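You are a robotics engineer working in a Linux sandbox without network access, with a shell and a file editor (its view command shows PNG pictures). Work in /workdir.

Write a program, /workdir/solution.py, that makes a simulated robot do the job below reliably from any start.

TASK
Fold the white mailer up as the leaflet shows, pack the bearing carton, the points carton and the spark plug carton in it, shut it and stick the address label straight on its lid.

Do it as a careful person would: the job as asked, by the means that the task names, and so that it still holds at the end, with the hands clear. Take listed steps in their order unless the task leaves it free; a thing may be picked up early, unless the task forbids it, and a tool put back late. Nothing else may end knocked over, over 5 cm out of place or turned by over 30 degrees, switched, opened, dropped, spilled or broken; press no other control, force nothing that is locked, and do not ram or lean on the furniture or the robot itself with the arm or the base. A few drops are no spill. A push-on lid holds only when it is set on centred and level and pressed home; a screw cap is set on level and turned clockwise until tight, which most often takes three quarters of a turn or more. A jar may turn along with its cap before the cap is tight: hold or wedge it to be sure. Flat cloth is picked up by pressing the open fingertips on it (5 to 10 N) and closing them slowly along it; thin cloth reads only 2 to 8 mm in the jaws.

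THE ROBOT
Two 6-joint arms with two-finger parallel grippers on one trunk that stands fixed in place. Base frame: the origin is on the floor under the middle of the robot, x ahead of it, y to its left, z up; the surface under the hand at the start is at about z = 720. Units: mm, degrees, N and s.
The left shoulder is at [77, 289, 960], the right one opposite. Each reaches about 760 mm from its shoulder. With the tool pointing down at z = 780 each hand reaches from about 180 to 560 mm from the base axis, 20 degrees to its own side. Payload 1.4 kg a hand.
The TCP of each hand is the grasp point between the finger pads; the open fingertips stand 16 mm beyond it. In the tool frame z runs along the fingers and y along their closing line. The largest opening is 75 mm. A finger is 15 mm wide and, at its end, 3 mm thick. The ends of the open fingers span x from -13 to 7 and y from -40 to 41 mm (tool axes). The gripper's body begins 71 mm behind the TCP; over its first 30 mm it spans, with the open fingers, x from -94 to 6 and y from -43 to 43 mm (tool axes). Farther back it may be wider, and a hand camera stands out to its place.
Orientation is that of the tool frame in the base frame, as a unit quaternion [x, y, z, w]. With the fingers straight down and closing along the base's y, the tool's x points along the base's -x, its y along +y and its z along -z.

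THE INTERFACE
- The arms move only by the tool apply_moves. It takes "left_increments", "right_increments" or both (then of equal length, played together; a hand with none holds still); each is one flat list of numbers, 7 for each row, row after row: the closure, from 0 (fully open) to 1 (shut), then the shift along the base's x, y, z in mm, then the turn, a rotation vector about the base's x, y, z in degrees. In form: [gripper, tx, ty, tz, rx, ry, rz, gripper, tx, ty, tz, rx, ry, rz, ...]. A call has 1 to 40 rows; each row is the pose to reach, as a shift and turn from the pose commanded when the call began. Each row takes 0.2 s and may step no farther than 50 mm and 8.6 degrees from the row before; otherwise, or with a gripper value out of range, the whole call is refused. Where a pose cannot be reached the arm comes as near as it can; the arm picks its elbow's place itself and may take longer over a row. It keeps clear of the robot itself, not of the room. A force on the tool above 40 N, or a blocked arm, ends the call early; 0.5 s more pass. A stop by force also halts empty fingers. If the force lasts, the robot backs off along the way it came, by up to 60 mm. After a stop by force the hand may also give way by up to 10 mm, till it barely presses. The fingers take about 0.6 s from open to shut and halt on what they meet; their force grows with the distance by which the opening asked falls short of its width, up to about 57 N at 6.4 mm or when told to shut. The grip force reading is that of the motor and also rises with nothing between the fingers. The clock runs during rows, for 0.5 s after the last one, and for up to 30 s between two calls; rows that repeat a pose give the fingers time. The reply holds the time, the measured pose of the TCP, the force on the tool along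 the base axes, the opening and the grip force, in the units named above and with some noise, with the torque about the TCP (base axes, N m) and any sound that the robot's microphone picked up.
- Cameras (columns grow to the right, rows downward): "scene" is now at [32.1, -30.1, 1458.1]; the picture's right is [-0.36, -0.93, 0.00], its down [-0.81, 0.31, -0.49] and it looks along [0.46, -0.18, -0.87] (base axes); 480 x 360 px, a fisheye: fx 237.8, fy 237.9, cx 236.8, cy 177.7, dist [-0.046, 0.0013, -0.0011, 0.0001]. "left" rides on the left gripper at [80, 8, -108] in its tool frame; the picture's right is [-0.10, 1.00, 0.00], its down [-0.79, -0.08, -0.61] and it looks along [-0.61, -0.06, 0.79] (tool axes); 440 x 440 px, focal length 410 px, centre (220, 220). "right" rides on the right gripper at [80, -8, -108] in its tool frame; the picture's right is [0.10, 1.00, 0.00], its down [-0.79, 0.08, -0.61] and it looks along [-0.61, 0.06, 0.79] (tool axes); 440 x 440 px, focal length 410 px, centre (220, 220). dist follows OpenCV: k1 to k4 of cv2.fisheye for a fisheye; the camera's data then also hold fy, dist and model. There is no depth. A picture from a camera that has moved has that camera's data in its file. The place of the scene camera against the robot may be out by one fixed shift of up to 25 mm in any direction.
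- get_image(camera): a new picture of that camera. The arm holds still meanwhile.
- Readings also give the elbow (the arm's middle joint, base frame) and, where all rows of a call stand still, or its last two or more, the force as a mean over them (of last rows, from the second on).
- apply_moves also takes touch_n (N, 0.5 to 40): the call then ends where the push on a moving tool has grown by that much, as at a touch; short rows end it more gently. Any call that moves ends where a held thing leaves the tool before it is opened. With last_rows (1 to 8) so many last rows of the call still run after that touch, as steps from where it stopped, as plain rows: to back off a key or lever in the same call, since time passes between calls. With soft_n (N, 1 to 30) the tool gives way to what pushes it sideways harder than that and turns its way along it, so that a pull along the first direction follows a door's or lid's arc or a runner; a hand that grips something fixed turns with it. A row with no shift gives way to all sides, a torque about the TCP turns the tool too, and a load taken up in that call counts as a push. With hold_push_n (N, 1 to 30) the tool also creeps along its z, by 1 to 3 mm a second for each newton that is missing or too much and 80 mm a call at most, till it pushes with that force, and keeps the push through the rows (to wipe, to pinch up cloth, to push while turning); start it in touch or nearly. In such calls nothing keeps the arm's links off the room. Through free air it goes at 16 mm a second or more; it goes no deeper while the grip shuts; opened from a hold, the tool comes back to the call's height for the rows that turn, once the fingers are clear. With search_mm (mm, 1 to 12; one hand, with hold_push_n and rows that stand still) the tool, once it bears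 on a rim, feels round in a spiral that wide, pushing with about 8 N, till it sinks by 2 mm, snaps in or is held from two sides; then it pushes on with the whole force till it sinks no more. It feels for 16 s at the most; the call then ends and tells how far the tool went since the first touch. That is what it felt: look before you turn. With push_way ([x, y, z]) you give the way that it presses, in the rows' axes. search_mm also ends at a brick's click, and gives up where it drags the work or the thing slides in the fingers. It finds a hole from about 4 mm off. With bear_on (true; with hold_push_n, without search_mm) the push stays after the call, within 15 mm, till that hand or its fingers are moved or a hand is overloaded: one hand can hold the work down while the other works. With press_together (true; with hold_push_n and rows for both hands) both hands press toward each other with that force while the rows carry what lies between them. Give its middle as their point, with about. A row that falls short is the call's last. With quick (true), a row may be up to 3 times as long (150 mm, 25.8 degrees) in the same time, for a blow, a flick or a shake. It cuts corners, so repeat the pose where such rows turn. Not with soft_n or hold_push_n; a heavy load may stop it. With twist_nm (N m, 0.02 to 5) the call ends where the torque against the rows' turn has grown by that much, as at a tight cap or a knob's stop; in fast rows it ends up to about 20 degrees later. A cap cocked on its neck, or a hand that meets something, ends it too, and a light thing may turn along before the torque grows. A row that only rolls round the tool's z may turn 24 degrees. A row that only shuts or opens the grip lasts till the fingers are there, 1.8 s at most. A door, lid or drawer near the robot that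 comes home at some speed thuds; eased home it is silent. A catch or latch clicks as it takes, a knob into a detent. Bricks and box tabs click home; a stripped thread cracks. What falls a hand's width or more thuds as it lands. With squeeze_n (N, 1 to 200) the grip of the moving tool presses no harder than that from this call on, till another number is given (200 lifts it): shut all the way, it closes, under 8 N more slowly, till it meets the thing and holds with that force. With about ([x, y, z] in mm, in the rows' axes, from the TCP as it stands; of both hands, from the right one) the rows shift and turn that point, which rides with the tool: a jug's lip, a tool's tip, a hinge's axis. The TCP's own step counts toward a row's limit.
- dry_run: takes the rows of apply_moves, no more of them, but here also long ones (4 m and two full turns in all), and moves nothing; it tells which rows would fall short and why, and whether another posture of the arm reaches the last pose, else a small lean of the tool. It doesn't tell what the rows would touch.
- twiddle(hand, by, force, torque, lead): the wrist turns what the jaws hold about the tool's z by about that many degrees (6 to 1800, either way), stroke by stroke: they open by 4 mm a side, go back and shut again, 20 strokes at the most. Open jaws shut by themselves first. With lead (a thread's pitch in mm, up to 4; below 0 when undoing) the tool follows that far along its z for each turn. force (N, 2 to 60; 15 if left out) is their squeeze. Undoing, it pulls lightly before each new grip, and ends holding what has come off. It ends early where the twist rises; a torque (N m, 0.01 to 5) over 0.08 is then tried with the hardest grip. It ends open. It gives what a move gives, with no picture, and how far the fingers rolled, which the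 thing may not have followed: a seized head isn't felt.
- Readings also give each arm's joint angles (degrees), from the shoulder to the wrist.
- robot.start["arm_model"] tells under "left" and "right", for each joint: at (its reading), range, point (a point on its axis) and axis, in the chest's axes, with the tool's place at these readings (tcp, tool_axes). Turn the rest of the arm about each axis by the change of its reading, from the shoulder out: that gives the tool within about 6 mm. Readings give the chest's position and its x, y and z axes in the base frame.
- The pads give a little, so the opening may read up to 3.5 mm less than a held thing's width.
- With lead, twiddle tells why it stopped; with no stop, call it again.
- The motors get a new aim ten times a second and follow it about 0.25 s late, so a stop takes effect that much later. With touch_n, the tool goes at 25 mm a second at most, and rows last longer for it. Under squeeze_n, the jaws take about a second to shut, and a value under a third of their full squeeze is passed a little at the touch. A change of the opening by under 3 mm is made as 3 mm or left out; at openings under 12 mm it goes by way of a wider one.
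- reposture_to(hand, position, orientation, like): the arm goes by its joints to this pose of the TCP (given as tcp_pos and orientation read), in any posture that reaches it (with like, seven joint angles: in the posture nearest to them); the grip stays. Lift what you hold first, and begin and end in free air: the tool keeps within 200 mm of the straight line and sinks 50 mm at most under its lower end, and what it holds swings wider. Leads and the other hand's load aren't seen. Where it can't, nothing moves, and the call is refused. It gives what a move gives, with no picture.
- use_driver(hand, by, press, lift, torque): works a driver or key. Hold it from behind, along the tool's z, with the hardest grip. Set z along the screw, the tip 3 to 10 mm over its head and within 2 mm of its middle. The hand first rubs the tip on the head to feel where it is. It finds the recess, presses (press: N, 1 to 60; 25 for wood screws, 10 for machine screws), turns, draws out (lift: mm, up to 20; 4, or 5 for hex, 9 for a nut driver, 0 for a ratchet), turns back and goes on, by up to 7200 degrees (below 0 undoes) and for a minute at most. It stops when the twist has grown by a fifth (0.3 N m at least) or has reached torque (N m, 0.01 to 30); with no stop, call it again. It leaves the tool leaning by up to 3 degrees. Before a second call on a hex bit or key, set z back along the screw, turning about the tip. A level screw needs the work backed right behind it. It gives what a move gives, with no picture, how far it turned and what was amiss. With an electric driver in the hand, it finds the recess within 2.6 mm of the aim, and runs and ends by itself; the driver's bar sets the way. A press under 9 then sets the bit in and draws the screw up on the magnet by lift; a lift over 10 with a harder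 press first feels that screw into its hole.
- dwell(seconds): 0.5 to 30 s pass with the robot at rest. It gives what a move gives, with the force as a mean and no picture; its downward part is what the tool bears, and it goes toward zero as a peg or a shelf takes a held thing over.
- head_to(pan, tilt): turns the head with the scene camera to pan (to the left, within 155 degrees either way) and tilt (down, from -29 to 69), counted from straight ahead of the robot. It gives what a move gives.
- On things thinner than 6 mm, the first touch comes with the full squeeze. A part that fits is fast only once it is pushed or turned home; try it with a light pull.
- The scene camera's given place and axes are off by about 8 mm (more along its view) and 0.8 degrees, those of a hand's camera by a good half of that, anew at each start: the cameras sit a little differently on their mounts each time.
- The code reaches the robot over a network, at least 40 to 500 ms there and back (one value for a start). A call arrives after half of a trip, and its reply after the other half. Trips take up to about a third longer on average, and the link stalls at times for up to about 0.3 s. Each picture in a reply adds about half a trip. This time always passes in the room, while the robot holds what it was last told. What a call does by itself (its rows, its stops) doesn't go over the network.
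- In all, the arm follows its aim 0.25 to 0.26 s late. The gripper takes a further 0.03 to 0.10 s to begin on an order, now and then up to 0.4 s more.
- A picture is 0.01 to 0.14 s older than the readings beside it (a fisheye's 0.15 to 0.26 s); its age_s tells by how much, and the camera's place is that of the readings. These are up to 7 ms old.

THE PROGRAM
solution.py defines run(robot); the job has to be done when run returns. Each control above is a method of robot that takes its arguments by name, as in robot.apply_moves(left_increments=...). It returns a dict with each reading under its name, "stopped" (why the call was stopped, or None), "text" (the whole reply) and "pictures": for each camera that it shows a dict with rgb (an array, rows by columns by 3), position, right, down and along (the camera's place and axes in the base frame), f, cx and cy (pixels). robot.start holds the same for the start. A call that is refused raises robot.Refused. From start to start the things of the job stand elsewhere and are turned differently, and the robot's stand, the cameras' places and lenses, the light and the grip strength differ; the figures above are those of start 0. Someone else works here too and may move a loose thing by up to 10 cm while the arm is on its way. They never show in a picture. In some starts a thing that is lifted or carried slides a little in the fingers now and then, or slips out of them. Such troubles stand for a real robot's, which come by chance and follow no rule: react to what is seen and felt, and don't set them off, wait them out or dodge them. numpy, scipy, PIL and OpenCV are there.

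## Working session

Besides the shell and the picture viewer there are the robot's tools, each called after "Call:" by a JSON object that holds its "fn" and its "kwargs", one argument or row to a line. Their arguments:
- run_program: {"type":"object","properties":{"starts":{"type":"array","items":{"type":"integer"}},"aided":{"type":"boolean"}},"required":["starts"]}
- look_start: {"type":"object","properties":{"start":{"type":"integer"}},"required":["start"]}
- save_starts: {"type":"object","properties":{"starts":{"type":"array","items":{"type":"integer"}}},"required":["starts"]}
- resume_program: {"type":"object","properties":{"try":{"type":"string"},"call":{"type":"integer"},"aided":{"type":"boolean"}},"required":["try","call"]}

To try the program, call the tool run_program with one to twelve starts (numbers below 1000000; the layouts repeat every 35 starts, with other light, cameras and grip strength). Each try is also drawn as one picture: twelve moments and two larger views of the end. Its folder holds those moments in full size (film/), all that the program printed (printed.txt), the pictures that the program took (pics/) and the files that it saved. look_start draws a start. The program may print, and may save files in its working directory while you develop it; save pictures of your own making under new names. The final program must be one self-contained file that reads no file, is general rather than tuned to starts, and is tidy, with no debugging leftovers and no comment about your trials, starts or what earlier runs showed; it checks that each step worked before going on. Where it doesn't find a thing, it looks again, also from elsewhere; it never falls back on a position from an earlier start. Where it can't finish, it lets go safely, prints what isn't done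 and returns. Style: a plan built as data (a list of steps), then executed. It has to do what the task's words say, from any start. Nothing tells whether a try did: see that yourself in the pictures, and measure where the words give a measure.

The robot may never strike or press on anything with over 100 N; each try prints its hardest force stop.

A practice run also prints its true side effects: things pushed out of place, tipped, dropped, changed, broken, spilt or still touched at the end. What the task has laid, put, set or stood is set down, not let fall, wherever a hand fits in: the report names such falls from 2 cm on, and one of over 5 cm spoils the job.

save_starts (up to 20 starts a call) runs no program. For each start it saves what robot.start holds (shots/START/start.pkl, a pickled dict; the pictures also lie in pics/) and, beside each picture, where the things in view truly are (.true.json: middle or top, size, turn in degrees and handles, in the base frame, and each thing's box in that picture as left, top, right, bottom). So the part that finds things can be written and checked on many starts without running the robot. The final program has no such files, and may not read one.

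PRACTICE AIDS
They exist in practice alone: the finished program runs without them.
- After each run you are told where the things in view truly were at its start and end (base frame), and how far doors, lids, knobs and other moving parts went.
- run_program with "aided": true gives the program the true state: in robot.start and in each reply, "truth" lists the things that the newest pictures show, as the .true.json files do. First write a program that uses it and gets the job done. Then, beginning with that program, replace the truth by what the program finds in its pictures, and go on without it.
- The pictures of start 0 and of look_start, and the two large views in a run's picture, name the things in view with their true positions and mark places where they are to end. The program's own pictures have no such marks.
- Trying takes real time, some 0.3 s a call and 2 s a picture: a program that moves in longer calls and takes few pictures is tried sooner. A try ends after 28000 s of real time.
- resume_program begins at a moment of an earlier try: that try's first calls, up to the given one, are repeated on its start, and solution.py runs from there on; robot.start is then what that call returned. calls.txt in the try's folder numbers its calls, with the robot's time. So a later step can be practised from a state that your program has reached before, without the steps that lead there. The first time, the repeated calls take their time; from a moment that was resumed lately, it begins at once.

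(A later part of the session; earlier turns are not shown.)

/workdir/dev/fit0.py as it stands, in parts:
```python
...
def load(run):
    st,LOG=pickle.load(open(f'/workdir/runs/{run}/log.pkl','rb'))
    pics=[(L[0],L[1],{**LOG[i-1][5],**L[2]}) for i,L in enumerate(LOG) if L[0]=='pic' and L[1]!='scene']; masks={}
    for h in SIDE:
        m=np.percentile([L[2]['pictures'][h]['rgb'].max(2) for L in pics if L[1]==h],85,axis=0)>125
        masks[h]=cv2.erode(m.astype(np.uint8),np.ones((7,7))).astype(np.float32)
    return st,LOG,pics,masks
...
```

View /workdir/v/a.png

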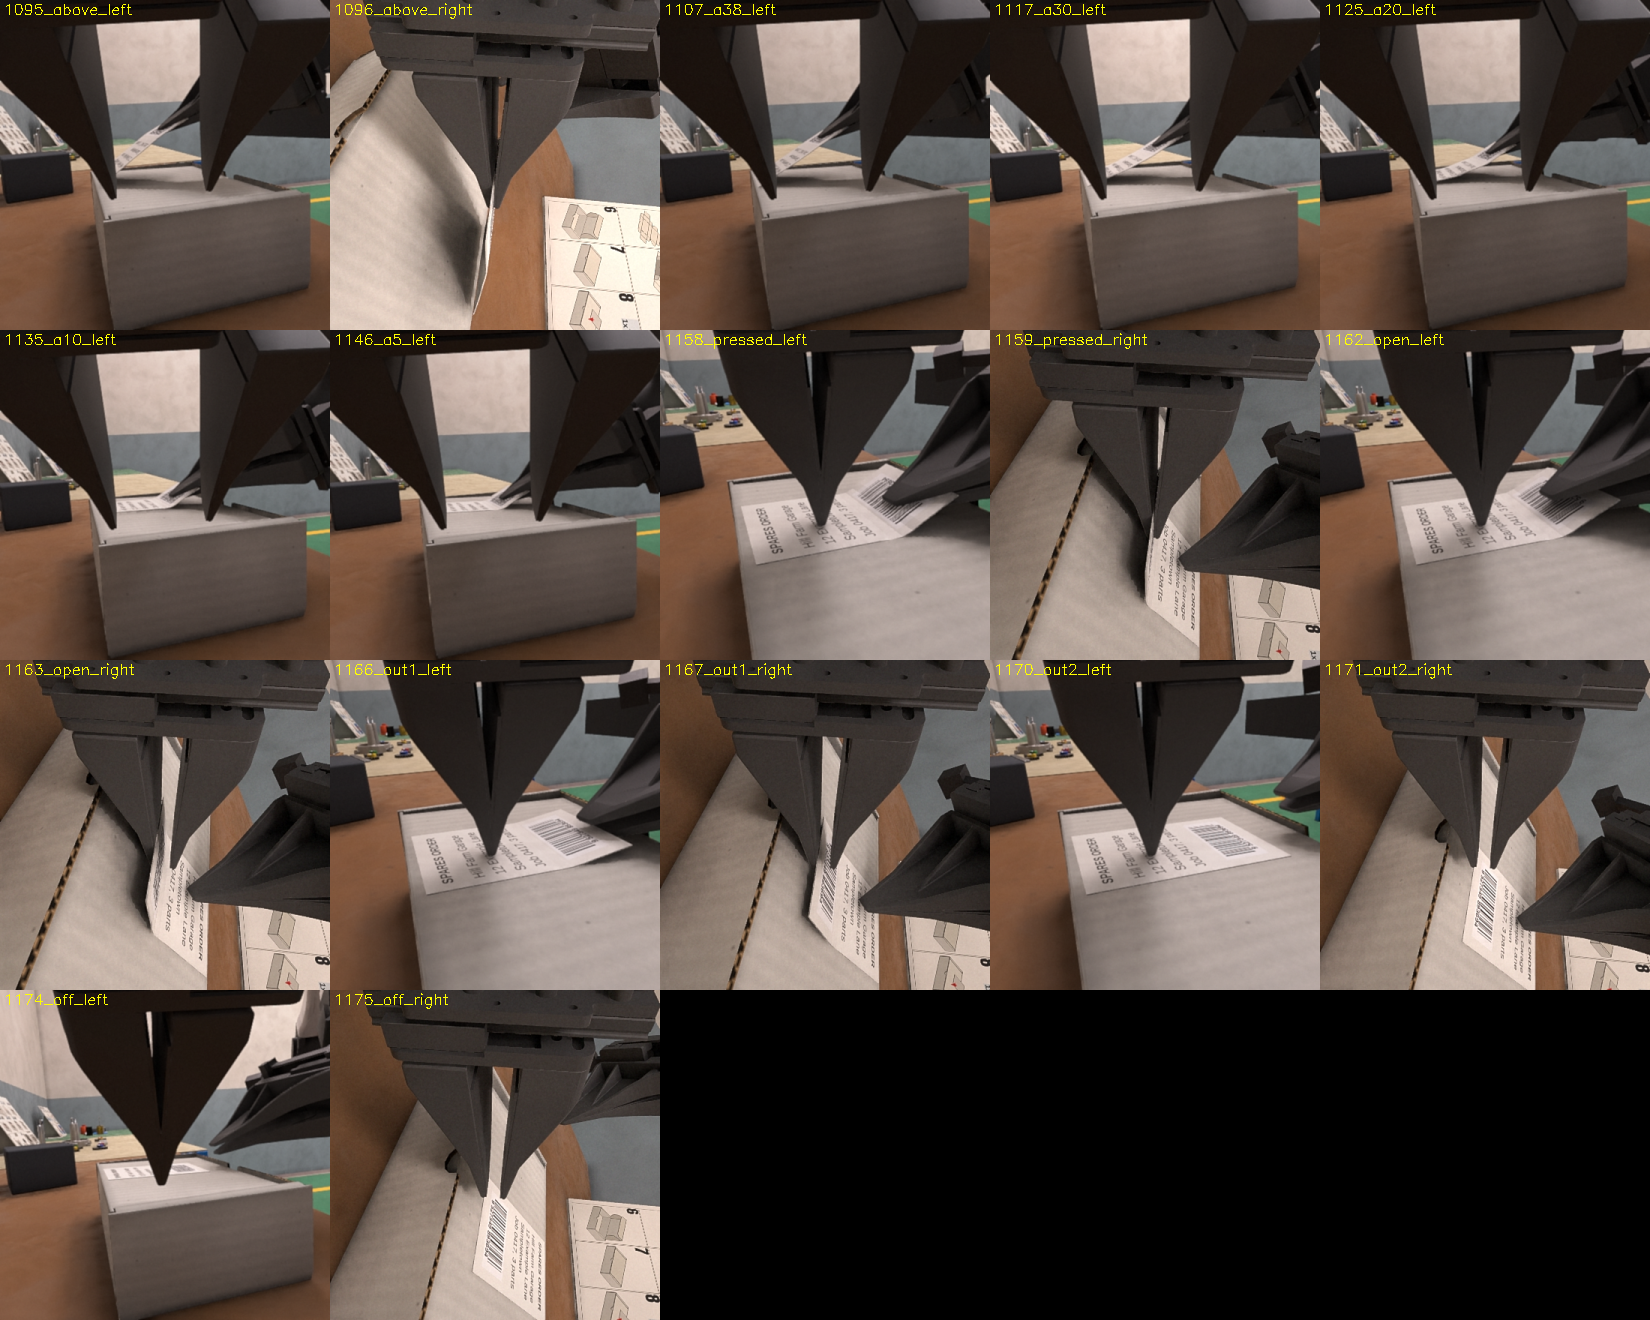

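```bash
cd /workdir; cp dev/x.py dev/label0.py; cat src/c_see.py src/d_cal.py; python3 - <<'E'
import cv2,numpy as np
ims=[cv2.imread(f'shots/{i}/pics/000_scene.png') for i in range(0,35,3)]
ims=[cv2.resize(i,(400,300),interpolation=cv2.INTER_AREA) for i in ims]
cv2.imwrite('v/a.png',np.vstack([np.hstack(ims[i:i+4]) for i in range(0,12,4)]))
E
```

```text
# ---------------------------------------------------------------- pictures

class View:
    """A picture with the pose of the camera that took it."""

    def __init__(self, picture):
        self.rgb = picture["rgb"].astype(np.float32)
        self.pose = pose_of(picture["position"], picture["right"], picture["down"], picture["along"])
        self.focal = np.array([picture["f"], picture.get("fy", picture["f"])])
        self.centre = np.array([picture["cx"], picture["cy"]]) - 0.5
        self.fisheye = picture.get("dist")
        self.free = np.ones(self.rgb.shape[:2], np.float32)     # 0 where the hand hides the room

    def project(self, points, pose=None):
        p = apply(inv(self.pose if pose is None else pose), points)
        if self.fisheye is None:
            return p[..., :2] / np.maximum(p[..., 2:], 1e-3) * self.focal + self.centre
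        radius = np.maximum(np.hypot(p[..., 0], p[..., 1]), 1e-9)
        angle = np.arctan2(radius, p[..., 2])
        bent = angle * np.polyval([*self.fisheye[::-1], 1], angle ** 2)
        return p[..., :2] * (bent / radius)[..., None] * self.focal + self.centre

    def plan(self, frame, xs, ys, image=None):
        """The picture as seen square on to the plane z = 0 of frame: rows run along ys, columns along xs."""
        x, y = np.meshgrid(xs, ys)
        uv = self.project(apply(frame, np.stack([x, y, 0 * x], -1))).astype(np.float32)
        return cv2.remap(self.rgb if image is None else image, uv[..., 0], uv[..., 1], cv2.INTER_LINEAR)


def sample(image, uv):
    return map_coordinates(image, [uv[..., 1], uv[..., 0]], order=1, cval=0.0)


def blur(image, sigma):
    return cv2.GaussianBlur(np.asarray(image, np.float32), (0, 0), sigma)


def edge_points(polygon, step=4.0, closed=True):
    """Points along a counter-clockwise outline in the plane z = 0, and the outward normals there."""
    polygon = np.asarray(polygon, float)
    points, normals = [], []
    for a, b in zip(polygon if closed else polygon[:-1], np.roll(polygon, -1, 0)):
        count = int(np.linalg.norm(b - a) / step)
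        for s in (np.arange(count) + 0.5) / max(count, 1):
            points.append([*(a + s * (b - a)), 0])
            normals.append([*unit([(b - a)[1], (a - b)[0]]), 0])
    return np.array(points), np.array(normals)


BLANK = mirrored([
    (0, -111.5), (4, -112.3), (7.2, -114.5), (9.3, -118), (10, -122.3), (99.5, -122.3), (100, -120.5), (133, -118),
    (157.6, -104.1), (157.6, -68), (153.7, -64.3), (153.7, -63.3), (165, -63.3), (165, -59), (230.3, -56), (230.3, -44),
    (233, -43), (233, -22), (230.3, -21), (230.3, 21), (233, 22), (233, 43), (230.3, 44), (230.3, 56), (165, 59.2),
    (165, 63.3), (153.7, 63.3), (153.7, 64.3), (157.6, 68), (157.6, 104.3), (133, 118.7), (101, 120.8), (100, 122.4),
    (97, 123.5), (101, 126.7), (109, 130.6), (115.3, 135.3), (121.7, 141.5), (133.6, 157), (144.2, 176), (144.2, 217.7),
    (94, 235.2), (93.5, 242.5), (87.8, 242.5), (87.8, 277), (86.3, 283.5), (82, 290), (76, 294.8), (68, 297.3), (0, 297.3)])
SLOTS = [[(x - 1.9, y - 12.3), (x - 1.9, y + 12.3), (x + 1.9, y + 12.3), (x + 1.9, y - 12.3)]
         for x in (-96.5, 96.5) for y in (-32, 32)]
BLANK_EDGE, BLANK_NORMAL = (np.vstack(part) for part in zip(*map(edge_points, [BLANK] + SLOTS)))
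BLANK_EDGE[:, 2] = CARD


def whiteness(view):
    """About 1 on white card and about 0.3 on the table."""
    blue = blur(view.rgb[..., 2], 0.7)
    return blue / np.percentile(blue[view.free > 0], 90 if view.fisheye is None else 95)


def find_edges(view, image, points, normals, reach, least=0.15, pose=None):
    """Seeks, across each model edge, the steepest outward fall of image: which are found, where, and the way across."""
    uv = view.project(points, pose)
    across = unit(view.project(points + normals[0], pose) - uv + 1e-9)
    along = unit(view.project(points + normals[1], pose) - uv + 1e-9)
    across = unit(across - along * (across * along).sum(1, keepdims=True) + 1e-9)
    steps = np.arange(-reach - 1, reach + 1.01, 0.25)
    line = uv[:, None] + across[:, None] * steps[:, None]
    profile = sample(image, line)
    fall = profile[:, :-8] - profile[:, 8:]
    best = fall.argmax(1)
    found = (fall.max(1) > least) & (sample(view.free, line).min(1) > 0.99) & (best > 0) & (best < fall.shape[1] - 1)
    return found, uv + across * steps[4:-4][best][:, None], across


def fit_edges(view, image, model, x, spread, reaches, least=0.15):
    """Fits the parameters x of model(x) -> (points, (normals, tangents)) to the edges in a picture.

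    Gives the parameters, the information on them and the share of the visible edge that fits.
    """
    prior = np.array(x, float)
    for reach in reaches:
        points, normals = model(x)
        found, seen, across = find_edges(view, image, points, normals, reach, least)
        if found.sum() < 12:
            return prior, np.zeros((len(x), len(x))), 0.0

        def misses(x):
            return ((view.project(model(x)[0][found]) - seen[found]) * across[found]).sum(1)

        for _ in range(3):
            miss = misses(x)
            slope = np.array([misses(x + d) - miss for d in np.eye(len(x)) * 0.01]).T / 0.01
            weight = 1 / (1 + (miss / (0.25 * reach)) ** 2)
            information = slope.T @ (weight[:, None] * slope)
            x = x - np.linalg.solve(information + np.diag(spread ** -2.0),
                                    slope.T @ (weight * miss) + (x - prior) / spread ** 2)
    visible = sample(view.free, view.project(model(x)[0])) > 0.99
    return x, information, (np.abs(misses(x)) < 1).sum() / max(visible.sum(), 1)


def blank_model(frame_of):
    def model(x):
        T = frame_of(x)
        return apply(T, BLANK_EDGE), (rotate(T, BLANK_NORMAL), rotate(T, np.cross(UP, BLANK_NORMAL)))
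    return model


def find_blank(view):
    """The flat blank's frame from a scene picture, and the share of its outline that is seen there."""
    pitch = 5.0
    xs, ys = np.arange(-150, 1101, pitch), np.arange(-650, 751, pitch)
    white = whiteness(view)
    plan = view.plan(shift(z=TABLE), xs, ys, np.clip((white - 0.45) * 6, 0, 1))
    half, best = 66, (-np.inf,)
    for yaw in range(-180, 180, 4):
        inside = np.zeros((2 * half + 1,) * 2, np.float32)
        corners = np.array(BLANK) @ rz(yaw)[:2, :2].T / pitch + half
        cv2.fillPoly(inside, [np.round(corners * 8).astype(np.int32)], 1.0, shift=3)
        scores = cv2.matchTemplate(plan, blur(inside, 0.8) - blur(inside, 3), cv2.TM_CCORR)
        _, score, _, (i, j) = cv2.minMaxLoc(scores)
        best = max(best, (score, xs[i + half], ys[j + half], yaw))
    x, _, share = fit_edges(view, white, blank_model(lambda x: on_table(*x)), np.array(best[1:], float),
                            np.array([20.0, 20, 5]), (5, 4, 3, 3))
    return on_table(*x), share


def match_blank(view, frame, search):
    """Where the blank seems to lie for this view's camera pose: its frame, the information on it, the share seen."""
    white = whiteness(view)
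    pivot = view.pose[:3, 3] + view.pose[:3, 2] * (TABLE - view.pose[2, 3]) / min(view.pose[2, 2], -0.5)
    frame_of = lambda x: shift(*pivot) @ nudge(x) @ shift(*-pivot) @ frame
    x, best = np.zeros(6), -np.inf
    soft = blur(np.clip((white - 0.45) * 5, 0, 1), 2)
    grid = np.arange(-search, search + 1, 3.0)
    shifts = np.array([(a, b, 0) for a in grid for b in grid])
    for yaw in np.arange(-int(search / 7.5), int(search / 7.5) + 1) * 1.5:
        points, (normals, _) = blank_model(frame_of)(np.r_[np.zeros(5), yaw])
        outer, inner = (view.project((points + d * normals)[::3] + shifts[:, None]) for d in (3, -3))
        scores = ((sample(soft, inner) - sample(soft, outer)) * sample(view.free, outer) * sample(view.free, inner)).sum(1)
        if scores.max() > best:
            best, x = scores.max(), np.r_[shifts[scores.argmax()], 0, 0, yaw]
    reaches = (14, 10, 7, 5, 3, 2, 2) if view.fisheye is None else (4, 3, 3, 2, 2)
    x, _, _ = fit_edges(view, white, blank_model(frame_of), x, np.array([50.0, 50, 30, 8, 8, 8]), reaches)
    frame = frame_of(x)
    _, information, share = fit_edges(view, white, blank_model(lambda x: frame @ nudge(x)), np.zeros(6), np.ones(6), (2,))
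    return frame, information, share


# ---------------------------------------------------------------- calibration

class Survey:
    """Works out the errors of the arms and cameras from pictures of the flat blank."""

    def __init__(self, arms):
        self.arms = arms
        self.places = []            # x, y and yaw of the blank, each time that it has lain still
        self.sightings = []
        self.tips = {}              # where each hand's camera shows its open fingertips
        self.scene_error = np.zeros(6)

    def add(self, arm, view, given, frame, information):
        """Notes a sighting by an arm's camera, or by the scene camera, whose pose is read as given."""
        slack = np.diag([0.5, 0.5, 0.5, 0.15, 0.15, 0.15]) ** 2
        weight = np.linalg.cholesky(np.linalg.inv(np.linalg.inv(information + 1e-4 * np.eye(6)) + slack)).T
        self.sightings.append((arm, given, inv(view.pose) @ frame, weight, len(self.places) - 1))

    def solve(self):
        count = len(ARM_MEAN)
        for_arm = {arm: slice(k * count, (k + 1) * count) for k, arm in enumerate(self.arms)}
        scene, places = slice(2 * count, 2 * count + 6), slice(2 * count + 6, None)
        mean = np.r_[ARM_MEAN, ARM_MEAN, np.zeros(6)]
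        spread = np.r_[ARM_SPREAD, ARM_SPREAD, 14, 14, 16, 0.8, 0.8, 0.8]

        def misses(x, sighting):
            arm, given, seen, weight, place = sighting
            camera = given @ nudge(x[scene]) if arm is None else arm.camera(given, x[for_arm[arm]])
            T = inv(camera @ seen) @ on_table(*x[places][3 * place:3 * place + 3])
            return weight @ np.r_[T[:3, 3], rotvec(T)]

        def tip_misses(x, arm):
            view, pixels = self.tips[arm]
            return (view.project(OPEN_TIPS, arm.lens @ nudge(x[for_arm[arm]][MOUNT])) - pixels).ravel() / 1.2

        x = np.r_[self.arms[0].errors, self.arms[1].errors, self.scene_error, np.ravel(self.places)]
        index = np.arange(len(x))
        terms = [(misses, s, np.r_[index[scene if s[0] is None else for_arm[s[0]]], index[places][3 * s[4]:3 * s[4] + 3]])
                 for s in self.sightings] + [(tip_misses, arm, index[for_arm[arm]][MOUNT]) for arm in self.tips]
        for _ in range(3):
            normal = np.diag(np.r_[spread ** -2.0, np.full(len(x) - len(spread), 1e-6)])
            gradient = np.r_[(x[:len(mean)] - mean) / spread ** 2, np.zeros(len(x) - len(spread))]
            sizes = []
            for function, item, used in terms:
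                miss = function(x, item)
                slope = np.array([function(x + 0.01 * (index == k), item) - miss for k in used]).T / 0.01
                weight = 1 / np.sqrt(1 + miss @ miss / 25)
                normal[np.ix_(used, used)] += weight * slope.T @ slope
                gradient[used] += weight * slope.T @ miss
                sizes.append(np.linalg.norm(miss))
            x = x - np.linalg.solve(normal, gradient)
        for arm in self.arms:
            arm.errors = x[for_arm[arm]]
        self.scene_error, self.places = x[scene], list(x[places].reshape(-1, 3))
        return np.array(sizes)


def find_tips(views):
    """The pixels of the two fingertips, from pictures of one hand's camera with its fingers open."""
    bright = blur(np.max([v.rgb[..., 0] / np.percentile(v.rgb[..., 0], 90) for v in views], 0), 0.7)
    dark = cv2.morphologyEx((bright < 0.62).astype(np.uint8), cv2.MORPH_OPEN, np.ones((3, 3)))
    labels = cv2.connectedComponents(dark)[1]
    hand = (dark > 0) & np.isin(labels, labels[-40])
    tips = []
    for first in (0, hand.shape[1] // 2):
        rows, columns = np.nonzero(hand[:, first:first + hand.shape[1] // 2])
        tips.append([first + columns[rows <= rows.min() + 3].mean(), rows.min() - 0.5])
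    return np.array(tips), hand


OPEN_TIPS = np.array([[5.5, -39.5, 16], [5.5, 39.5, 16]])
```

View /workdir/v/a.png

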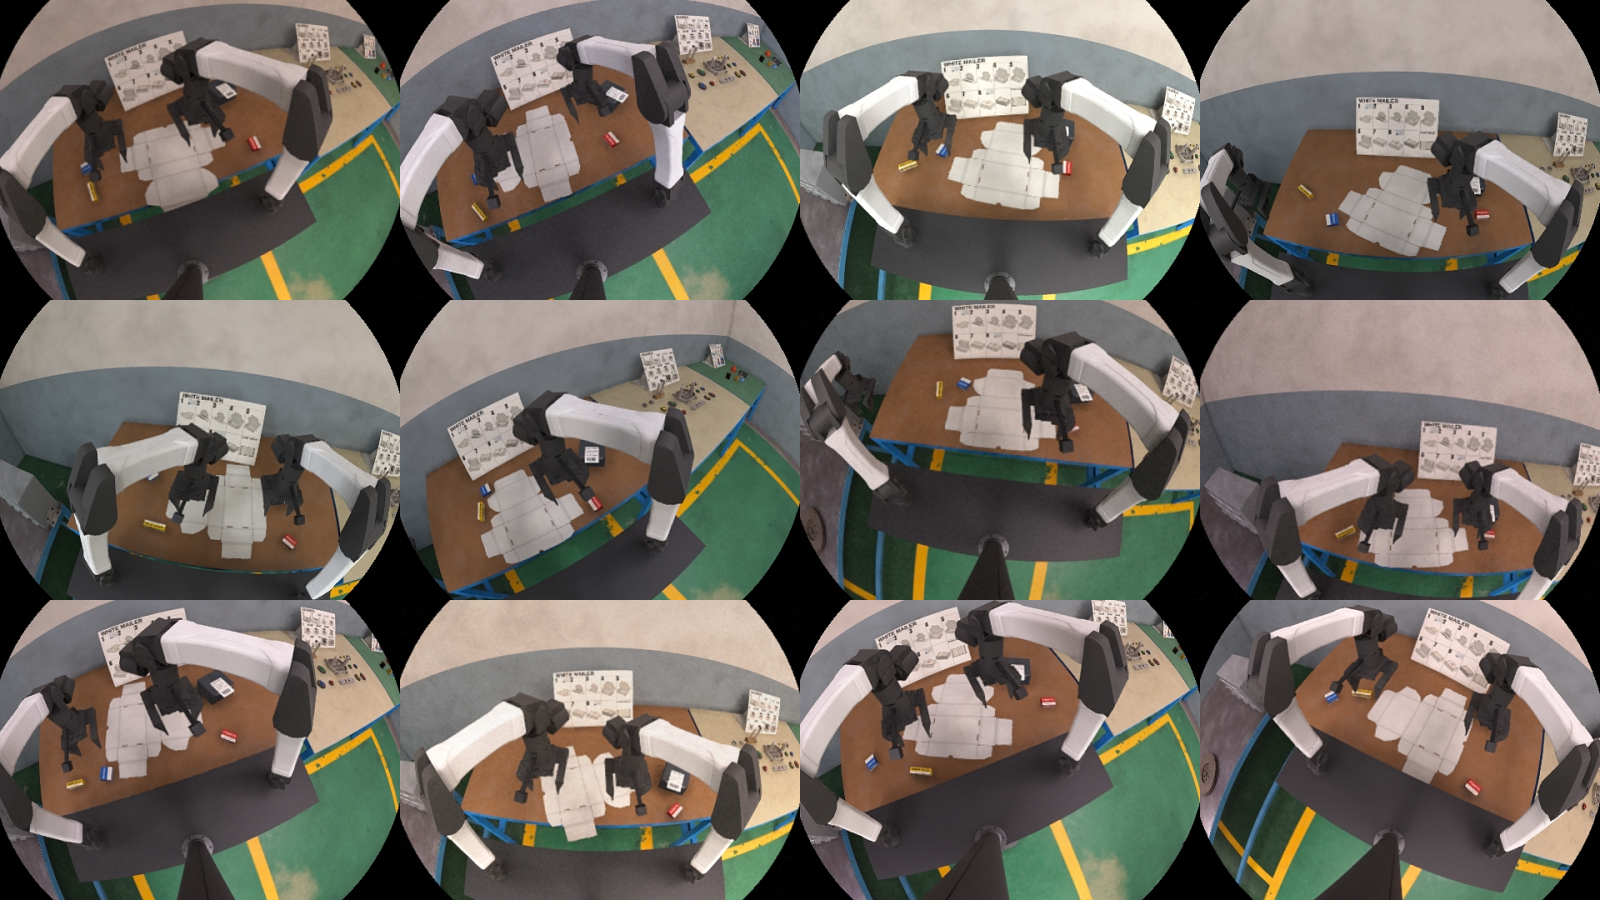

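```bash
cd /workdir; cat dev/plans.py; python3 - <<'E'
import json,glob
for n in range(35):
    T={}
    for f in glob.glob(f'shots/{n}/pics/*.true.json'):
        for t in json.load(open(f))['things']: T[t['name']]=t
    g=lambda k:('%4d %4d %4d'%(*T[k]['centre'][:2],T[k]['yaw']) if k in T else '      -       ')
    print('%2d'%n,*[g(k) for k in ('white mailer','bearing carton','spark plug carton','points carton','address label','label feeder','leaflet')],sep=' |')
print(set(k for k in T if 'mailer' not in k))
E
```

```text
import sys,json,pickle,glob
exec(''.join(open(f).read() for f in sorted(glob.glob('/workdir/src/[abc]_*.py'))))
ims=[]
xs=np.arange(1000,49,-3.5); ys=np.arange(600,-601,-3.5)
px=lambda p:np.c_[(600-p[:,1])/3.5,(1000-p[:,0])/3.5].round().astype(np.int32)
for n in range(int(sys.argv[1]),int(sys.argv[2])):
    s=pickle.load(open(f'shots/{n}/start.pkl','rb')); v=View(s['pictures']['scene'])
    im=np.ascontiguousarray(v.plan(shift(z=TABLE),xs,ys).transpose(1,0,2)[...,::-1]).astype(np.uint8)
    T={}
    for c in ('scene','left','right'):
        for t in json.load(open(f'shots/{n}/pics/000_{c}.true.json'))['things']: T[t['name']]=t
    for k,t in T.items():
        if k=='white mailer': cv2.polylines(im,[px(apply(on_table(*t['centre'][:2],t['yaw']),np.c_[BLANK,np.zeros(len(BLANK))]))],True,(255,0,255),1)
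        elif 'carton' in k or 'label' in k:
            a,b=np.array(t['size'][:2])/2; cv2.polylines(im,[px(apply(on_table(*t['centre'][:2],t['yaw']),[(a,b,0),(-a,b,0),(-a,-b,0),(a,-b,0)]))],True,(0,255,255),1)
    cv2.polylines(im,[px(apply(on_table(420,0,-90),np.c_[BLANK,np.zeros(len(BLANK))]))],True,(255,255,0),1)
    cv2.putText(im,str(n),(3,18),0,.7,(0,255,255),2); ims.append(im)
ims+=[0*ims[0]]*(-len(ims)%5)
cv2.imwrite('v/a.png',np.vstack([np.hstack(ims[i:i+5]) for i in range(0,len(ims),5)]))
 0 | 450  -81   85 | 496  320  100 | 368  302 -171 | 330 -422   -4 | 611 -418  -78 |      -        |      -       
 1 | 404   12  142 | 477  356  154 | 336  278  -42 | 429 -454 -176 | 526 -297  -55 |      -        |      -       
 2 | 520   16 -158 | 528  416  172 | 374  336  151 | 355 -384   43 | 490 -400  -59 | 522 -380  -59 |      -       
 3 | 476  -25   -7 | 473  319   12 | 315  345 -152 | 383 -293   10 | 550 -410  -61 | 584 -392  -61 |      -       
 4 | 485  -33   22 | 327  421   79 | 467  396  123 | 580 -206  -93 | 461 -349  -94 |      -        |      -       
 5 | 423  -44 -143 | 378  324   14 | 312  194  108 | 421 -365  152 | 550 -438  -87 |      -        |      -       
 6 | 374    7  -97 | 482  288  159 | 390  443  -62 | 425 -264  171 | 566 -240 -102 |      -        |      -       
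 7 | 351  -28  -76 | 418  266  -37 | 502  387   68 | 332 -454  140 | 515 -323 -105 |      -        |      -       
 8 | 432  -30 -124 | 396  324  -97 | 384  237 -154 | 379 -433  -64 | 504 -406  -52 | 534 -383  -52 |      -       
 9 | 410   53 -112 | 385  300 -161 | 511  471   60 | 421 -348  -92 | 539 -308  -96 |      -        |      -       
10 | 393   84  -98 | 230  126   79 | 269  331  -75 | 468 -229  122 | 367 -410 -101 | 404 -417 -101 |      -       
11 | 366   42  -64 | 428  300   72 | 335  475 -131 | 315 -310    5 | 400 -284  -87 | 438 -282  -87 |      -       
12 | 473  -91    2 | 568  318  -37 | 324  230   87 | 318 -317 -130 | 517 -296  -76 |      -        |      -       
13 | 366   39  -25 | 466  377  -12 | 283  360   71 | 291 -287   92 | 421 -384 -119 |      -        |      -       
14 | 314  -17  -68 | 411  326   74 | 253  385  135 | 263 -471 -175 | 447 -369 -124 |      -        |      -       
15 | 412   12  -93 | 687  134    5 | 585  192  161 | 349 -274  176 | 531 -385 -126 |      -        |      -       
16 | 413  143  155 | 421  309  161 | 661  353  -44 | 481 -197  162 | 607 -332 -119 |      -        |      -       
17 | 461  112 -112 | 676  241  115 | 626  393   44 | 573 -191  141 | 649 -233  -92 |      -        |      -       
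18 | 434   31  -88 | 612  225   66 | 565  334 -166 | 446 -271  -70 | 598 -321  -72 |      -        |      -       
19 | 478   53  -26 | 397  309 -157 | 372  438 -102 | 476 -175 -136 | 437 -361  -78 | 474 -353  -78 |      -       
20 | 466   18   -2 |      -        | 343  408 -162 | 258 -214  -15 | 476 -234  -72 | 512 -222  -72 |      -       
21 | 426   30  -81 | 583  246  -21 | 401  323  136 | 482 -301  -98 | 558 -283  -92 |      -        |      -       
22 | 511  171 -155 | 509  510 -103 | 412  362 -145 | 377  -37   72 | 526 -206  -95 | 564 -209  -95 |      -       
23 | 394   14  -75 | 459  245  159 | 448  362  -12 | 249 -391  151 | 352 -346  -59 | 385 -326  -59 |      -       
24 | 489  101  168 | 308  253  -18 | 305  411  -93 | 296 -258 -133 | 490 -304  -72 |      -        |      -       
25 | 359   28  -77 | 538  247   11 | 505  343  -59 | 383 -304  -19 | 566 -291  -93 |      -        |      -       
26 | 377  -30  -96 | 580  225    2 | 397  281  -27 | 427 -455  -11 | 411 -348  -74 | 448 -337  -74 |      -       
27 | 459  107 -164 | 529  338  -27 | 720  284   49 | 340 -329  -49 | 447 -333 -115 |      -        |      -       
28 | 513   39  153 | 593  340   23 | 502  377  145 | 327 -318   18 | 508 -360  -90 |      -        |      -       
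29 | 427   -9 -148 | 474  259   61 | 472  389 -166 | 348 -418   -6 | 462 -402  -63 |      -        |      -       
30 | 392  -21 -117 | 399  387  108 | 271  161 -115 | 357 -433 -108 | 513 -354 -115 |      -        |      -       
31 | 380  -12  -66 | 583  279   85 | 424  270  -91 |      -        | 446 -386 -100 |      -        |      -       
32 | 398   80  -81 | 468  318   62 | 566  379 -151 | 440 -279  -17 | 620 -198  -95 |      -        |      -       
33 | 416   17   -1 | 358  518  149 | 433  393  -76 | 255 -196 -106 | 568 -190  -60 |      -        |      -       
34 | 459  -95   -2 | 451  394 -117 | 280  291  -53 | 275 -342   -4 |      -        |      -        |      -       
{'bearing carton', 'spark plug carton', 'points carton'}
```

```bash
cd /workdir; cat dev/mock.py dev/shape.py
```

```text
"""offline run of solution.py with an ideal robot: reach, hand-hand gaps, panel clearances"""
import sys,os,numpy as np
sys.path.insert(0,'/workdir'); os.makedirs('/tmp/mock',exist_ok=True); os.chdir('/tmp/mock')
G={'__name__':'sol'}; exec(compile(open('/workdir/solution.py').read(),'solution.py','exec'),G); globals().update({k:v for k,v in G.items() if not k.startswith('__')})
G['MOCK']=True
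class R:
    start={}; Refused=Exception
JOB=[None]; _restore=restore
def rs(*a): 
    JOB[0]=_restore(*a)
    if os.environ.get('B'): JOB[0].frame=on_table(*map(float,os.environ['B'].split(',')))
    return JOB[0]
G['restore']=rs
def call(s,control,**a):
    for arm in s.arms: arm.q=arm.goal.copy(); arm.opening=arm.width
    return {'stopped':None}
Rig.call=call; Rig.wait=lambda s,seconds=0:None; Rig.settle=lambda s,*a,**k:None
G['brief']=lambda job,label,*a:print('--',label); G['show']=lambda job,label,*a:print('--',label); G['save']=lambda *a:None; G['angles']=lambda job:''; G['now']=lambda *a:0.0
def links(side,q):
    P=chain(side,q)[1]; w=apply(chain(side,q)[0],[-44,0,-166.3])
    return np.vstack([np.linspace(P[2],P[3],16),np.linspace(P[3],P[4],5)])
def cloud(side,q,w,fingers):
    p,n=hand_cloud(side,w); keep=np.ones(len(p),bool) if fingers else ~np.isin(n,('f1','f2'))
    return apply(chain(side,q)[0],p[keep]),n[keep]
def hgap(qa,wa,qb,wb,fingers):
    a,na=cloud(1,qa,wa,fingers); b,nb=cloud(-1,qb,wb,fingers); la,lb=links(1,qa),links(-1,qb); ta,tb=cKDTree(a),cKDTree(b)
    d,i=ta.query(b,distance_upper_bound=120); j=d.argmin(); out=[(d[j],na[min(i[j],len(a)-1)]+'/'+nb[j])]
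    d,i=ta.query(lb); out.append((d.min()-35,na[i[d.argmin()]]+'/link')); d,i=tb.query(la); out.append((d.min()-35,'link/'+nb[i[d.argmin()]]))
    out.append((cKDTree(la).query(lb)[0].min()-70,'link/link'))
    return min(out)
TR=[]; _send=Rig.send; _move=Rig.move; N=[0]
def move(s,paths,speed=120.0,**o):
    trace={arm:[] for arm in s.arms}; give=Arm.give; before={arm:(arm.goal,arm.aim,arm.width) for arm in s.arms}; sent={}
    def g(arm,q,f): trace[arm].append(q); return give(arm,q,f)
    Arm.give=g; Rig.send=lambda s,aims,**o:sent.update(aims)
    try: _move(s,paths,speed,**o)
    finally: Arm.give=give; Rig.send=_send
    n=max(map(len,sent.values())); N[0]+=1; job=JOB[0]; notes={}; gc=gw=(999,'')
    for k in sorted(set(range(0,n,max(1,n//10)))|{n-1}):
        st=[(trace[a][k],*sent[a][k]) if a in sent else before[a] for a in s.arms]
        TR.append([(inv(job.frame)@a.tip_at(x[0]),x[2]) for a,x in zip(s.arms,st)]+[N[0]])
        true=[x[0]+a.bent(x[0],a.errors) for a,x in zip(s.arms,st)]
        gc=min(gc,hgap(st[0][1],st[0][2],st[1][1],st[1][2],False)); gw=min(gw,hgap(true[0],st[0][2],true[1],st[1][2],True))
        for a,x in zip(s.arms,st):
            room=min((x[1]-JOINT_RANGE[:,0]).min(),(JOINT_RANGE[:,1]-x[1]).min(),joints_for(a.side,chain(a.side,x[1])[0])[1])
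            if room<6: notes[a.name[0]+' AIMROOM']=min(notes.get(a.name[0]+' AIMROOM',(99,)),(room,str(x[1].round())))
            dq=np.abs(x[1]-x[0]).max(); dp=gap(chain(a.side,x[1])[0],chain(a.side,x[0])[0])[0]
            if dq>11 or dp>140: notes[a.name[0]+' LOAD']=min(notes.get(a.name[0]+' LOAD',(99,)),(-dq,'%.0fmm'%dp))
            ang=getattr(job,'assume',None)
            if ang is not None:
                for c in clearances(a.side,a.tip_at(x[0]),x[2],ang((k+1)/n) if callable(ang) else ang,job.frame,near=8):
                    key,_,v=c.partition('='); key,_,at=key.partition('@'); key=a.name[0]+' '+key
                    notes[key]=min(notes.get(key,(99,)),(float(v.split()[0]) if v else 0,at))
    for a in sent: a.aim,a.width=sent[a][-1]
    call(s,'')
    t=' '.join(['cmd %.0f %s'%gc]*int(gc[0]<CMD)+['true %.0f %s'%gw]*int(gw[0]<20)+['[%s%s %.0f]'%(k,'@'+v[1] if v[1] else '',v[0]) for k,v in notes.items()])
    if BAD: t+=' UNREACHABLE %s'%BAD; BAD.clear()
    if t: print('  m%d line %d:'%(N[0],[f.lineno for f in __import__('traceback').extract_stack() if f.filename=='solution.py' and f.name not in ('move','follow','swing','draw_back','<lambda>')][-1]),t)
_solve=Arm.solve; BAD={}
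def solve(arm,tip):
    q,room=_solve(arm,tip)
    if room<1.5 and sys._getframe(1).f_code.co_name=='move':
        BAD[arm.name]=(round(room),q.round().tolist()); room=2
    return q,room
Arm.solve=solve
Rig.follow=lambda s,paths,most=6,speed=80,**o:move(s,paths,speed,**o)
Rig.move=move; CMD=float(sys.argv[1]) if len(sys.argv)>1 else 45
L0=G['run'].__code__.co_firstlineno-1
G['run'](R())
import pickle; pickle.dump(TR,open('/tmp/trace.pkl','wb'))
from scipy.spatial import ConvexHull, cKDTree
def _hullpts(v,step=4):
    v=np.array(v,float); h=ConvexHull(v); out=[]
    for a,b,c in v[h.simplices]:
        n=int(max(np.linalg.norm(a-b),np.linalg.norm(a-c),np.linalg.norm(b-c))/step)+1
        i,j=np.meshgrid(np.arange(n+1),np.arange(n+1)); m=i+j<=n
        out.append(a+np.outer(i[m]/n,b-a)+np.outer(j[m]/n,c-a))
    p=np.vstack(out); _,k=np.unique((p/(step*0.7)).round(),axis=0,return_index=True); return np.vstack([p[k],v])
def _box(x,y,z): return [(a,b,c) for a in x for b in y for c in z]
def _cyl(c,r,z): return [(c[0]+r*cos(a),c[1]+r*sin(a),h) for a in range(0,360,30) for h in z]
FINGER=[_hullpts([(-4,0,16.5),(6,0,16.5),(-4,1.5,16.5),(6,1.5,16.5),(6,0,0),(6,6,0),(-13,0,0),(-10,6,0)],2),
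        _hullpts([(6,0,0),(6,6,0),(-13,0,0),(-10,6,0),(-30,0,-10),(-50,0,-32),(6,13,-20),(-35,13,-20),(6,0,-57),(6,30,-45),(6,30,-57),(-70,0,-45),(-60,28,-45),(-90,0,-53),(-90,0,-57),(-90,28,-57)])]
FINGER=np.vstack(FINGER)
PLATE=_hullpts(_box((-95,6),(-50,50),(-57,-85)),6); MOTOR=_hullpts(_cyl((-44,0),29,(-85,-195)),7)
def hand_points(side,width):
    cam=_hullpts(_box((76,100),(8*side-14,8*side+14),(-104,-132)),6); stalk=_hullpts(_box((-15,80),(-6,6),(-118,-128)),6)
    f=FINGER+[0,width/2,0]
    return dict(f1=f,f2=f*[1,-1,1],plate=PLATE,motor=MOTOR,cam=cam,stalk=stalk)
_HP={}
def hand_cloud(side,width):
    k=(side,round(width))
    if k not in _HP:
        d=hand_points(side,k[1]); _HP[k]=np.vstack(list(d.values())),np.concatenate([[n]*len(p) for n,p in d.items()])
    return _HP[k]
def hand_gap(Ta,wa,Tb,wb):
    a,na=hand_cloud(1,wa); b,nb=hand_cloud(-1,wb)
    d,i=cKDTree(apply(Ta,a)).query(apply(Tb,b)); j=d.argmin(); return d[j],na[i[j]],nb[j]
def _panelpts(name,step=3):
    o=np.array(PANELS[name][3]); lo,hi=o.min(0),o.max(0)
    g=np.array([(x,y) for x in np.arange(lo[0],hi[0],step) for y in np.arange(lo[1],hi[1],step) if cv2.pointPolygonTest(o.astype(np.float32),(float(x),float(y)),False)>=0])
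    g=np.vstack([g,edge_points(o,2)[0][:,:2]]); return np.c_[g,np.full(len(g),CARD/2)]
_PP={}; TOUCH=set()
_BLOCK=_hullpts(_box((-32,32),(-30,30),(25,95)),9); _LINK=_hullpts(_box((-100,-20),(-34,34),(-30,45)),10)
def wrist_cloud(side,q):
    """the wrist's motor block and the end of the forearm, in the base frame"""
    _,P,A=chain(side,q); z=A[4]*side; x=unit(P[4]-P[3]); T=shift(*P[4]); T[:3,:3]=np.c_[x,np.cross(z,x),z]
    u=unit(P[2]-P[3]); ring=np.array([30*(cos(a)*A[3]+sin(a)*np.cross(A[3],u)) for a in range(0,360,30)])
    return np.vstack([apply(T,_BLOCK),apply(T,_LINK),(P[3]+np.arange(0,200,12)[:,None,None]*u+ring).reshape(-1,3)])
def clearances(side,tip,width,ang,B,skip=(),near=12):
    """hand (tip pose in the base frame) against panels, table, deck"""
    if not _PP: _PP.update({n:_panelpts(n) for n in PANELS})
    p,names=hand_cloud(side,width); p=apply(tip@inv(TIP),p); wc=wrist_cloud(side,joints_for(side,tip@inv(TIP))[0]); p=np.vstack([p,wc]); names=np.r_[names,['wrist']*len(wc)]; tree=cKDTree(apply(inv(B),p)); out=[]
    for n in PANELS:
        if n in skip: continue
        d,i=tree.query(apply(folded(n,ang),_PP[n]),distance_upper_bound=near+2); j=d.argmin()
        if d[j]<near:
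            along=-apply(inv(tip),p[i[j]])[2]
            if not(along<20 and (abs(folded(n,ang)[2,2])>0.999 or n in TOUCH)): out.append('%s:%s@%.0f=%.0f'%(n,names[i[j]],along,d[j]-1.4))
    body=p[apply(inv(tip),p)[:,2]<-30]
    if body[:,2].min()<TABLE+near: out.append('table=%.0f'%(body[:,2].min()-TABLE))
    q,room=joints_for(side,tip@inv(TIP)); P=chain(side,q)[1]
    if room<10: out.append('ROOM=%.0f q=%s'%(room,q.round()))
    if (P[4][0]<205 and P[4][2]<975) or ((p[:,0]<165)&(p[:,2]>800)&(p[:,2]<920)).any(): out.append('DECK')
    return out
```

```bash
cd /workdir; for r in 050 057 058; do echo == $r; sed -n '/^def run/,$p' runs/${r}_start18/solution.py | cut -c1-260; done; cat dev/scan.py | head -60
```

```text
== 050
def run(robot):
    job=restore(robot,'048_start18','FB')
    rig,L,R=job.rig,job.left,job.right
    job.assume={**STANDING,'lid':0,'right inner':19,'left inner':19,'left front ear':-42,'right front ear':-42,'left back ear':-14,'right back ear':-14}
    shove(job,R,on_table(422,15,-90)); brief(job,'shoved',R,'scene','fW'); true_frame(job)
    job.swing(R,Way(holding(-10,10)@shift(z=-130),0))
    hold_floor(job,R,-10); brief(job,'hold',R,'','fW'); true_frame(job)
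    job.swing(L,Way(shift(-220, 60, 140) @ heading(10, 45, 70), 0))
    fold_ear(job,L,'left back ear',-38); fold_ear(job,L,'left front ear',-65); true_frame(job); save(job,'ears')
    job.assume={**STANDING,'lid':0,'right inner':19,'left inner':19,'left front ear':95,'left back ear':95}
    job.move(R,SLACK,holding(-10,10)); hold_floor(job,R,-40)
    right_walls(job,L); true_frame(job); save(job,'walls')
    fold_side(job,L);  save(job,'left'); show(job,'end','scene')
== 057
def run(robot):
    job=restore(robot,'055_start18','rolledleft')
    rig,L,R=job.rig,job.left,job.right; arm=L
    K=('LoutW','LWtop','LinW')
    def jaws(x, z, tilt, lean, width):
        T = tool((x, 0, z), (sin(tilt) * cos(lean), sin(lean), -cos(tilt) * cos(lean)), -BACK)
        return T @ shift(0, np.sign(T[:3, 1] @ OUT) * width / 2, 0)
    job.move(R, Way(push=(1, 1, -17)))
    rig.wait(6); brief(job,'dwelt',L,'',*K)
    job.move(arm, Way(jaws(-92, 27, 0, 26, 16), 22, (0, 0, 0)), speed=30)
    rig.grip(arm,0); brief(job,'squeezed',L,'',*K)
    rig.grip(arm,7); brief(job,'eased',L,'',*K)
    for F in (8,14,20):
        job.move(arm,Way(jaws(-92, 24, 0, 26, 16),push=(0,.25*F,-F)),speed=40); brief(job,'down%d'%F,L,'',*K)
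    job.move(arm, SLACK); rig.grip(arm, 30); brief(job,'open',L,'left',*K); job.draw_back(arm, 70)
    P=lambda z:shift(-98.5,-25,z)@heading(90,70,180)
    job.move(L,Way(P(80),0),P(74)); rig.settle(L); brief(job,'over',L,'',*K)
    for F in (5,12,19,26):
        job.move(L,Way(P(65),push=(0,0.15*F,-F)),speed=30); brief(job,'F%d'%F,L,'',*K)
    job.move(L,SLACK,P(100)); rig.wait(10); brief(job,'end',L,'left',*K); save(job,'left')
== 058
def run(robot):
    job=restore(robot,'057_start18','left')
    rig,L,R=job.rig,job.left,job.right
    job.assume={**STANDING,'left outer':90,'left top':80,'left inner':100,'left front ear':90,'left back ear':90,'right front ear':-41,'right back ear':-13,'right inner':19}
    job.park(L)
    job.move(R,SLACK,holding(-40,10),holding(-20,10),holding(-20,10)@shift(z=-130))
    job.swing(R, shift(-220,50,140)@heading(10,45,70)); show(job,'free','scene'); true_frame(job)
    job.assume={**STANDING,'left outer':90,'left top':80,'left inner':100,'left front ear':90,'left back ear':90,'right front ear':-41,'right back ear':-13,'right inner':19}
    job.swing(L,Way(holding(-14,10)@shift(z=-130),0)); hold_floor(job,L,-14)
    fold_ear(job,R,'left back ear',-38); fold_ear(job,R,'left front ear',-65); A=dict(job.assume); show(job,'ears','scene'); save(job,'ears2'); job.assume=A
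    fold_side(job,R); 
    job.move(L,SLACK,holding(-14,10),holding(-14,10)@shift(z=-130)); job.park(L,R); show(job,'sides','scene'); save(job,'sides')
"""offline: which tool orientations clear the mailer, the table and the joint limits at given contact points (mailer frame)"""
import sys,glob,numpy as np
from scipy.ndimage import distance_transform_edt
for f in ['a_geom','b_arm','b_box']: exec(open(f'/workdir/src/{f}.py').read())
exec(open('/workdir/src/c_see.py').read()); exec(open('/workdir/dev/shape.py').read())
np.set_printoptions(precision=1,suppress=True,linewidth=200)
LO=np.array([-330,-230,-5.]); VOX=2.5; SH=(264,230,130)
PP={n:_panelpts(n,2) for n in PANELS}
def field(ang,extra=None,skip=()):
    g=np.ones(SH,bool)
    pts=[apply(folded(n,ang),PP[n]) for n in PANELS if n not in skip]+([extra] if extra is not None else [])
    i=np.round((np.vstack(pts)-LO)/VOX).astype(int); i=i[(i>=0).all(1)&(i<SH).all(1)]; g[tuple(i.T)]=False
    return (distance_transform_edt(g)*VOX-1.4).astype(np.float32)
def ori(az,el,roll):
    """fingers point toward azimuth az (mailer frame), el below level; roll 0 = camera up/forward"""
    return rz(az)@ry(90+el)@rz(180+roll)
def thin(p,step):
    _,k=np.unique((p/step).round(),axis=0,return_index=True); return p[k]
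def cloud(side,w):
    p,n=hand_cloud(side,w); p=apply(inv(TIP),p); return np.vstack([thin(p[p[:,2]>-45],3),thin(p[p[:,2]<=-45],8)]).astype(np.float32)
GRID=[(az,el,r) for el in range(0,91,10) for az in (range(-180,180,10 if el<60 else 20 if el<80 else 30) if el<90 else [0]) for r in range(-180,180,15)]
def scores(side,B,point,ang,w=0,off=(0,0,0),grid=GRID,extra=None,free=14,skip=(),push=None,ok=None):
    F=field(ang,extra,skip); p=cloud(side,w); p=p[p[:,2]<-free]; need=np.minimum(-p[:,2]*0.12,8); out=np.full(len(grid),-99.)
    for k,g in enumerate(grid):
        O=ori(*g)
        if ok and not ok(O): continue
        T=shift(*point)@O@shift(*(off(O) if callable(off) else off))
        q,room=joints_for(side,B@T@inv(TIP))
        if room<5: continue
        P=chain(side,q)[1]; h=apply(T,p); hb=apply(B,h)
        if (P[4][0]<205 and P[4][2]<975) or ((hb[:,0]<165)&(hb[:,2]>800)&(hb[:,2]<920)).any(): continue
        wc=apply(inv(B),wrist_cloud(side,q)[::3]); h=np.vstack([h,wc]); need=np.r_[need[:len(p)],np.full(len(wc),10)]
        i=np.clip(np.round((h-LO)/VOX).astype(int),0,np.array(SH)-1)
        out[k]=min((np.minimum(F[tuple(i.T)],h[:,2])-need).min()+5,(room-5)/2)
    return out
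def best(s,grid=GRID,n=6,sep=35):
    got=[]
    for k in np.argsort(-s):
        if s[k]<-8 or len(got)==n: break
        if all(gap(ori(*grid[k]),ori(*g))[1]>sep for g,_ in got): got.append((grid[k],round(float(s[k]),1)))
    return got
def path(S,grid=GRID,step=22,cost=0.01):
    """the orientation sequence with the best worst score"""
    Q=Rotation.from_matrix(np.array([ori(*g)[:3,:3] for g in grid])).as_quat(); idx=[np.nonzero(s>-6)[0] for s in S]
    if min(map(len,idx))==0: return None
    c=np.exp(-S[0][idx[0]]/2); back=[]
    for a,b,s in zip(idx,idx[1:],S[1:]):
        d=2*np.degrees(np.arccos(np.clip(np.abs(Q[a]@Q[b].T),0,1))); m=c[:,None]+cost*(d/10)**2+1e3*(d>step); back.append(m.argmin(0)); c=m.min(0)+np.exp(-s[b]/2)
    j=[c.argmin()]
    for bk in back[::-1]: j.append(bk[j[-1]])
    return [(grid[i[k]],round(float(s[i[k]]),1)) for i,k,s in zip(idx,j[::-1],S)]
```

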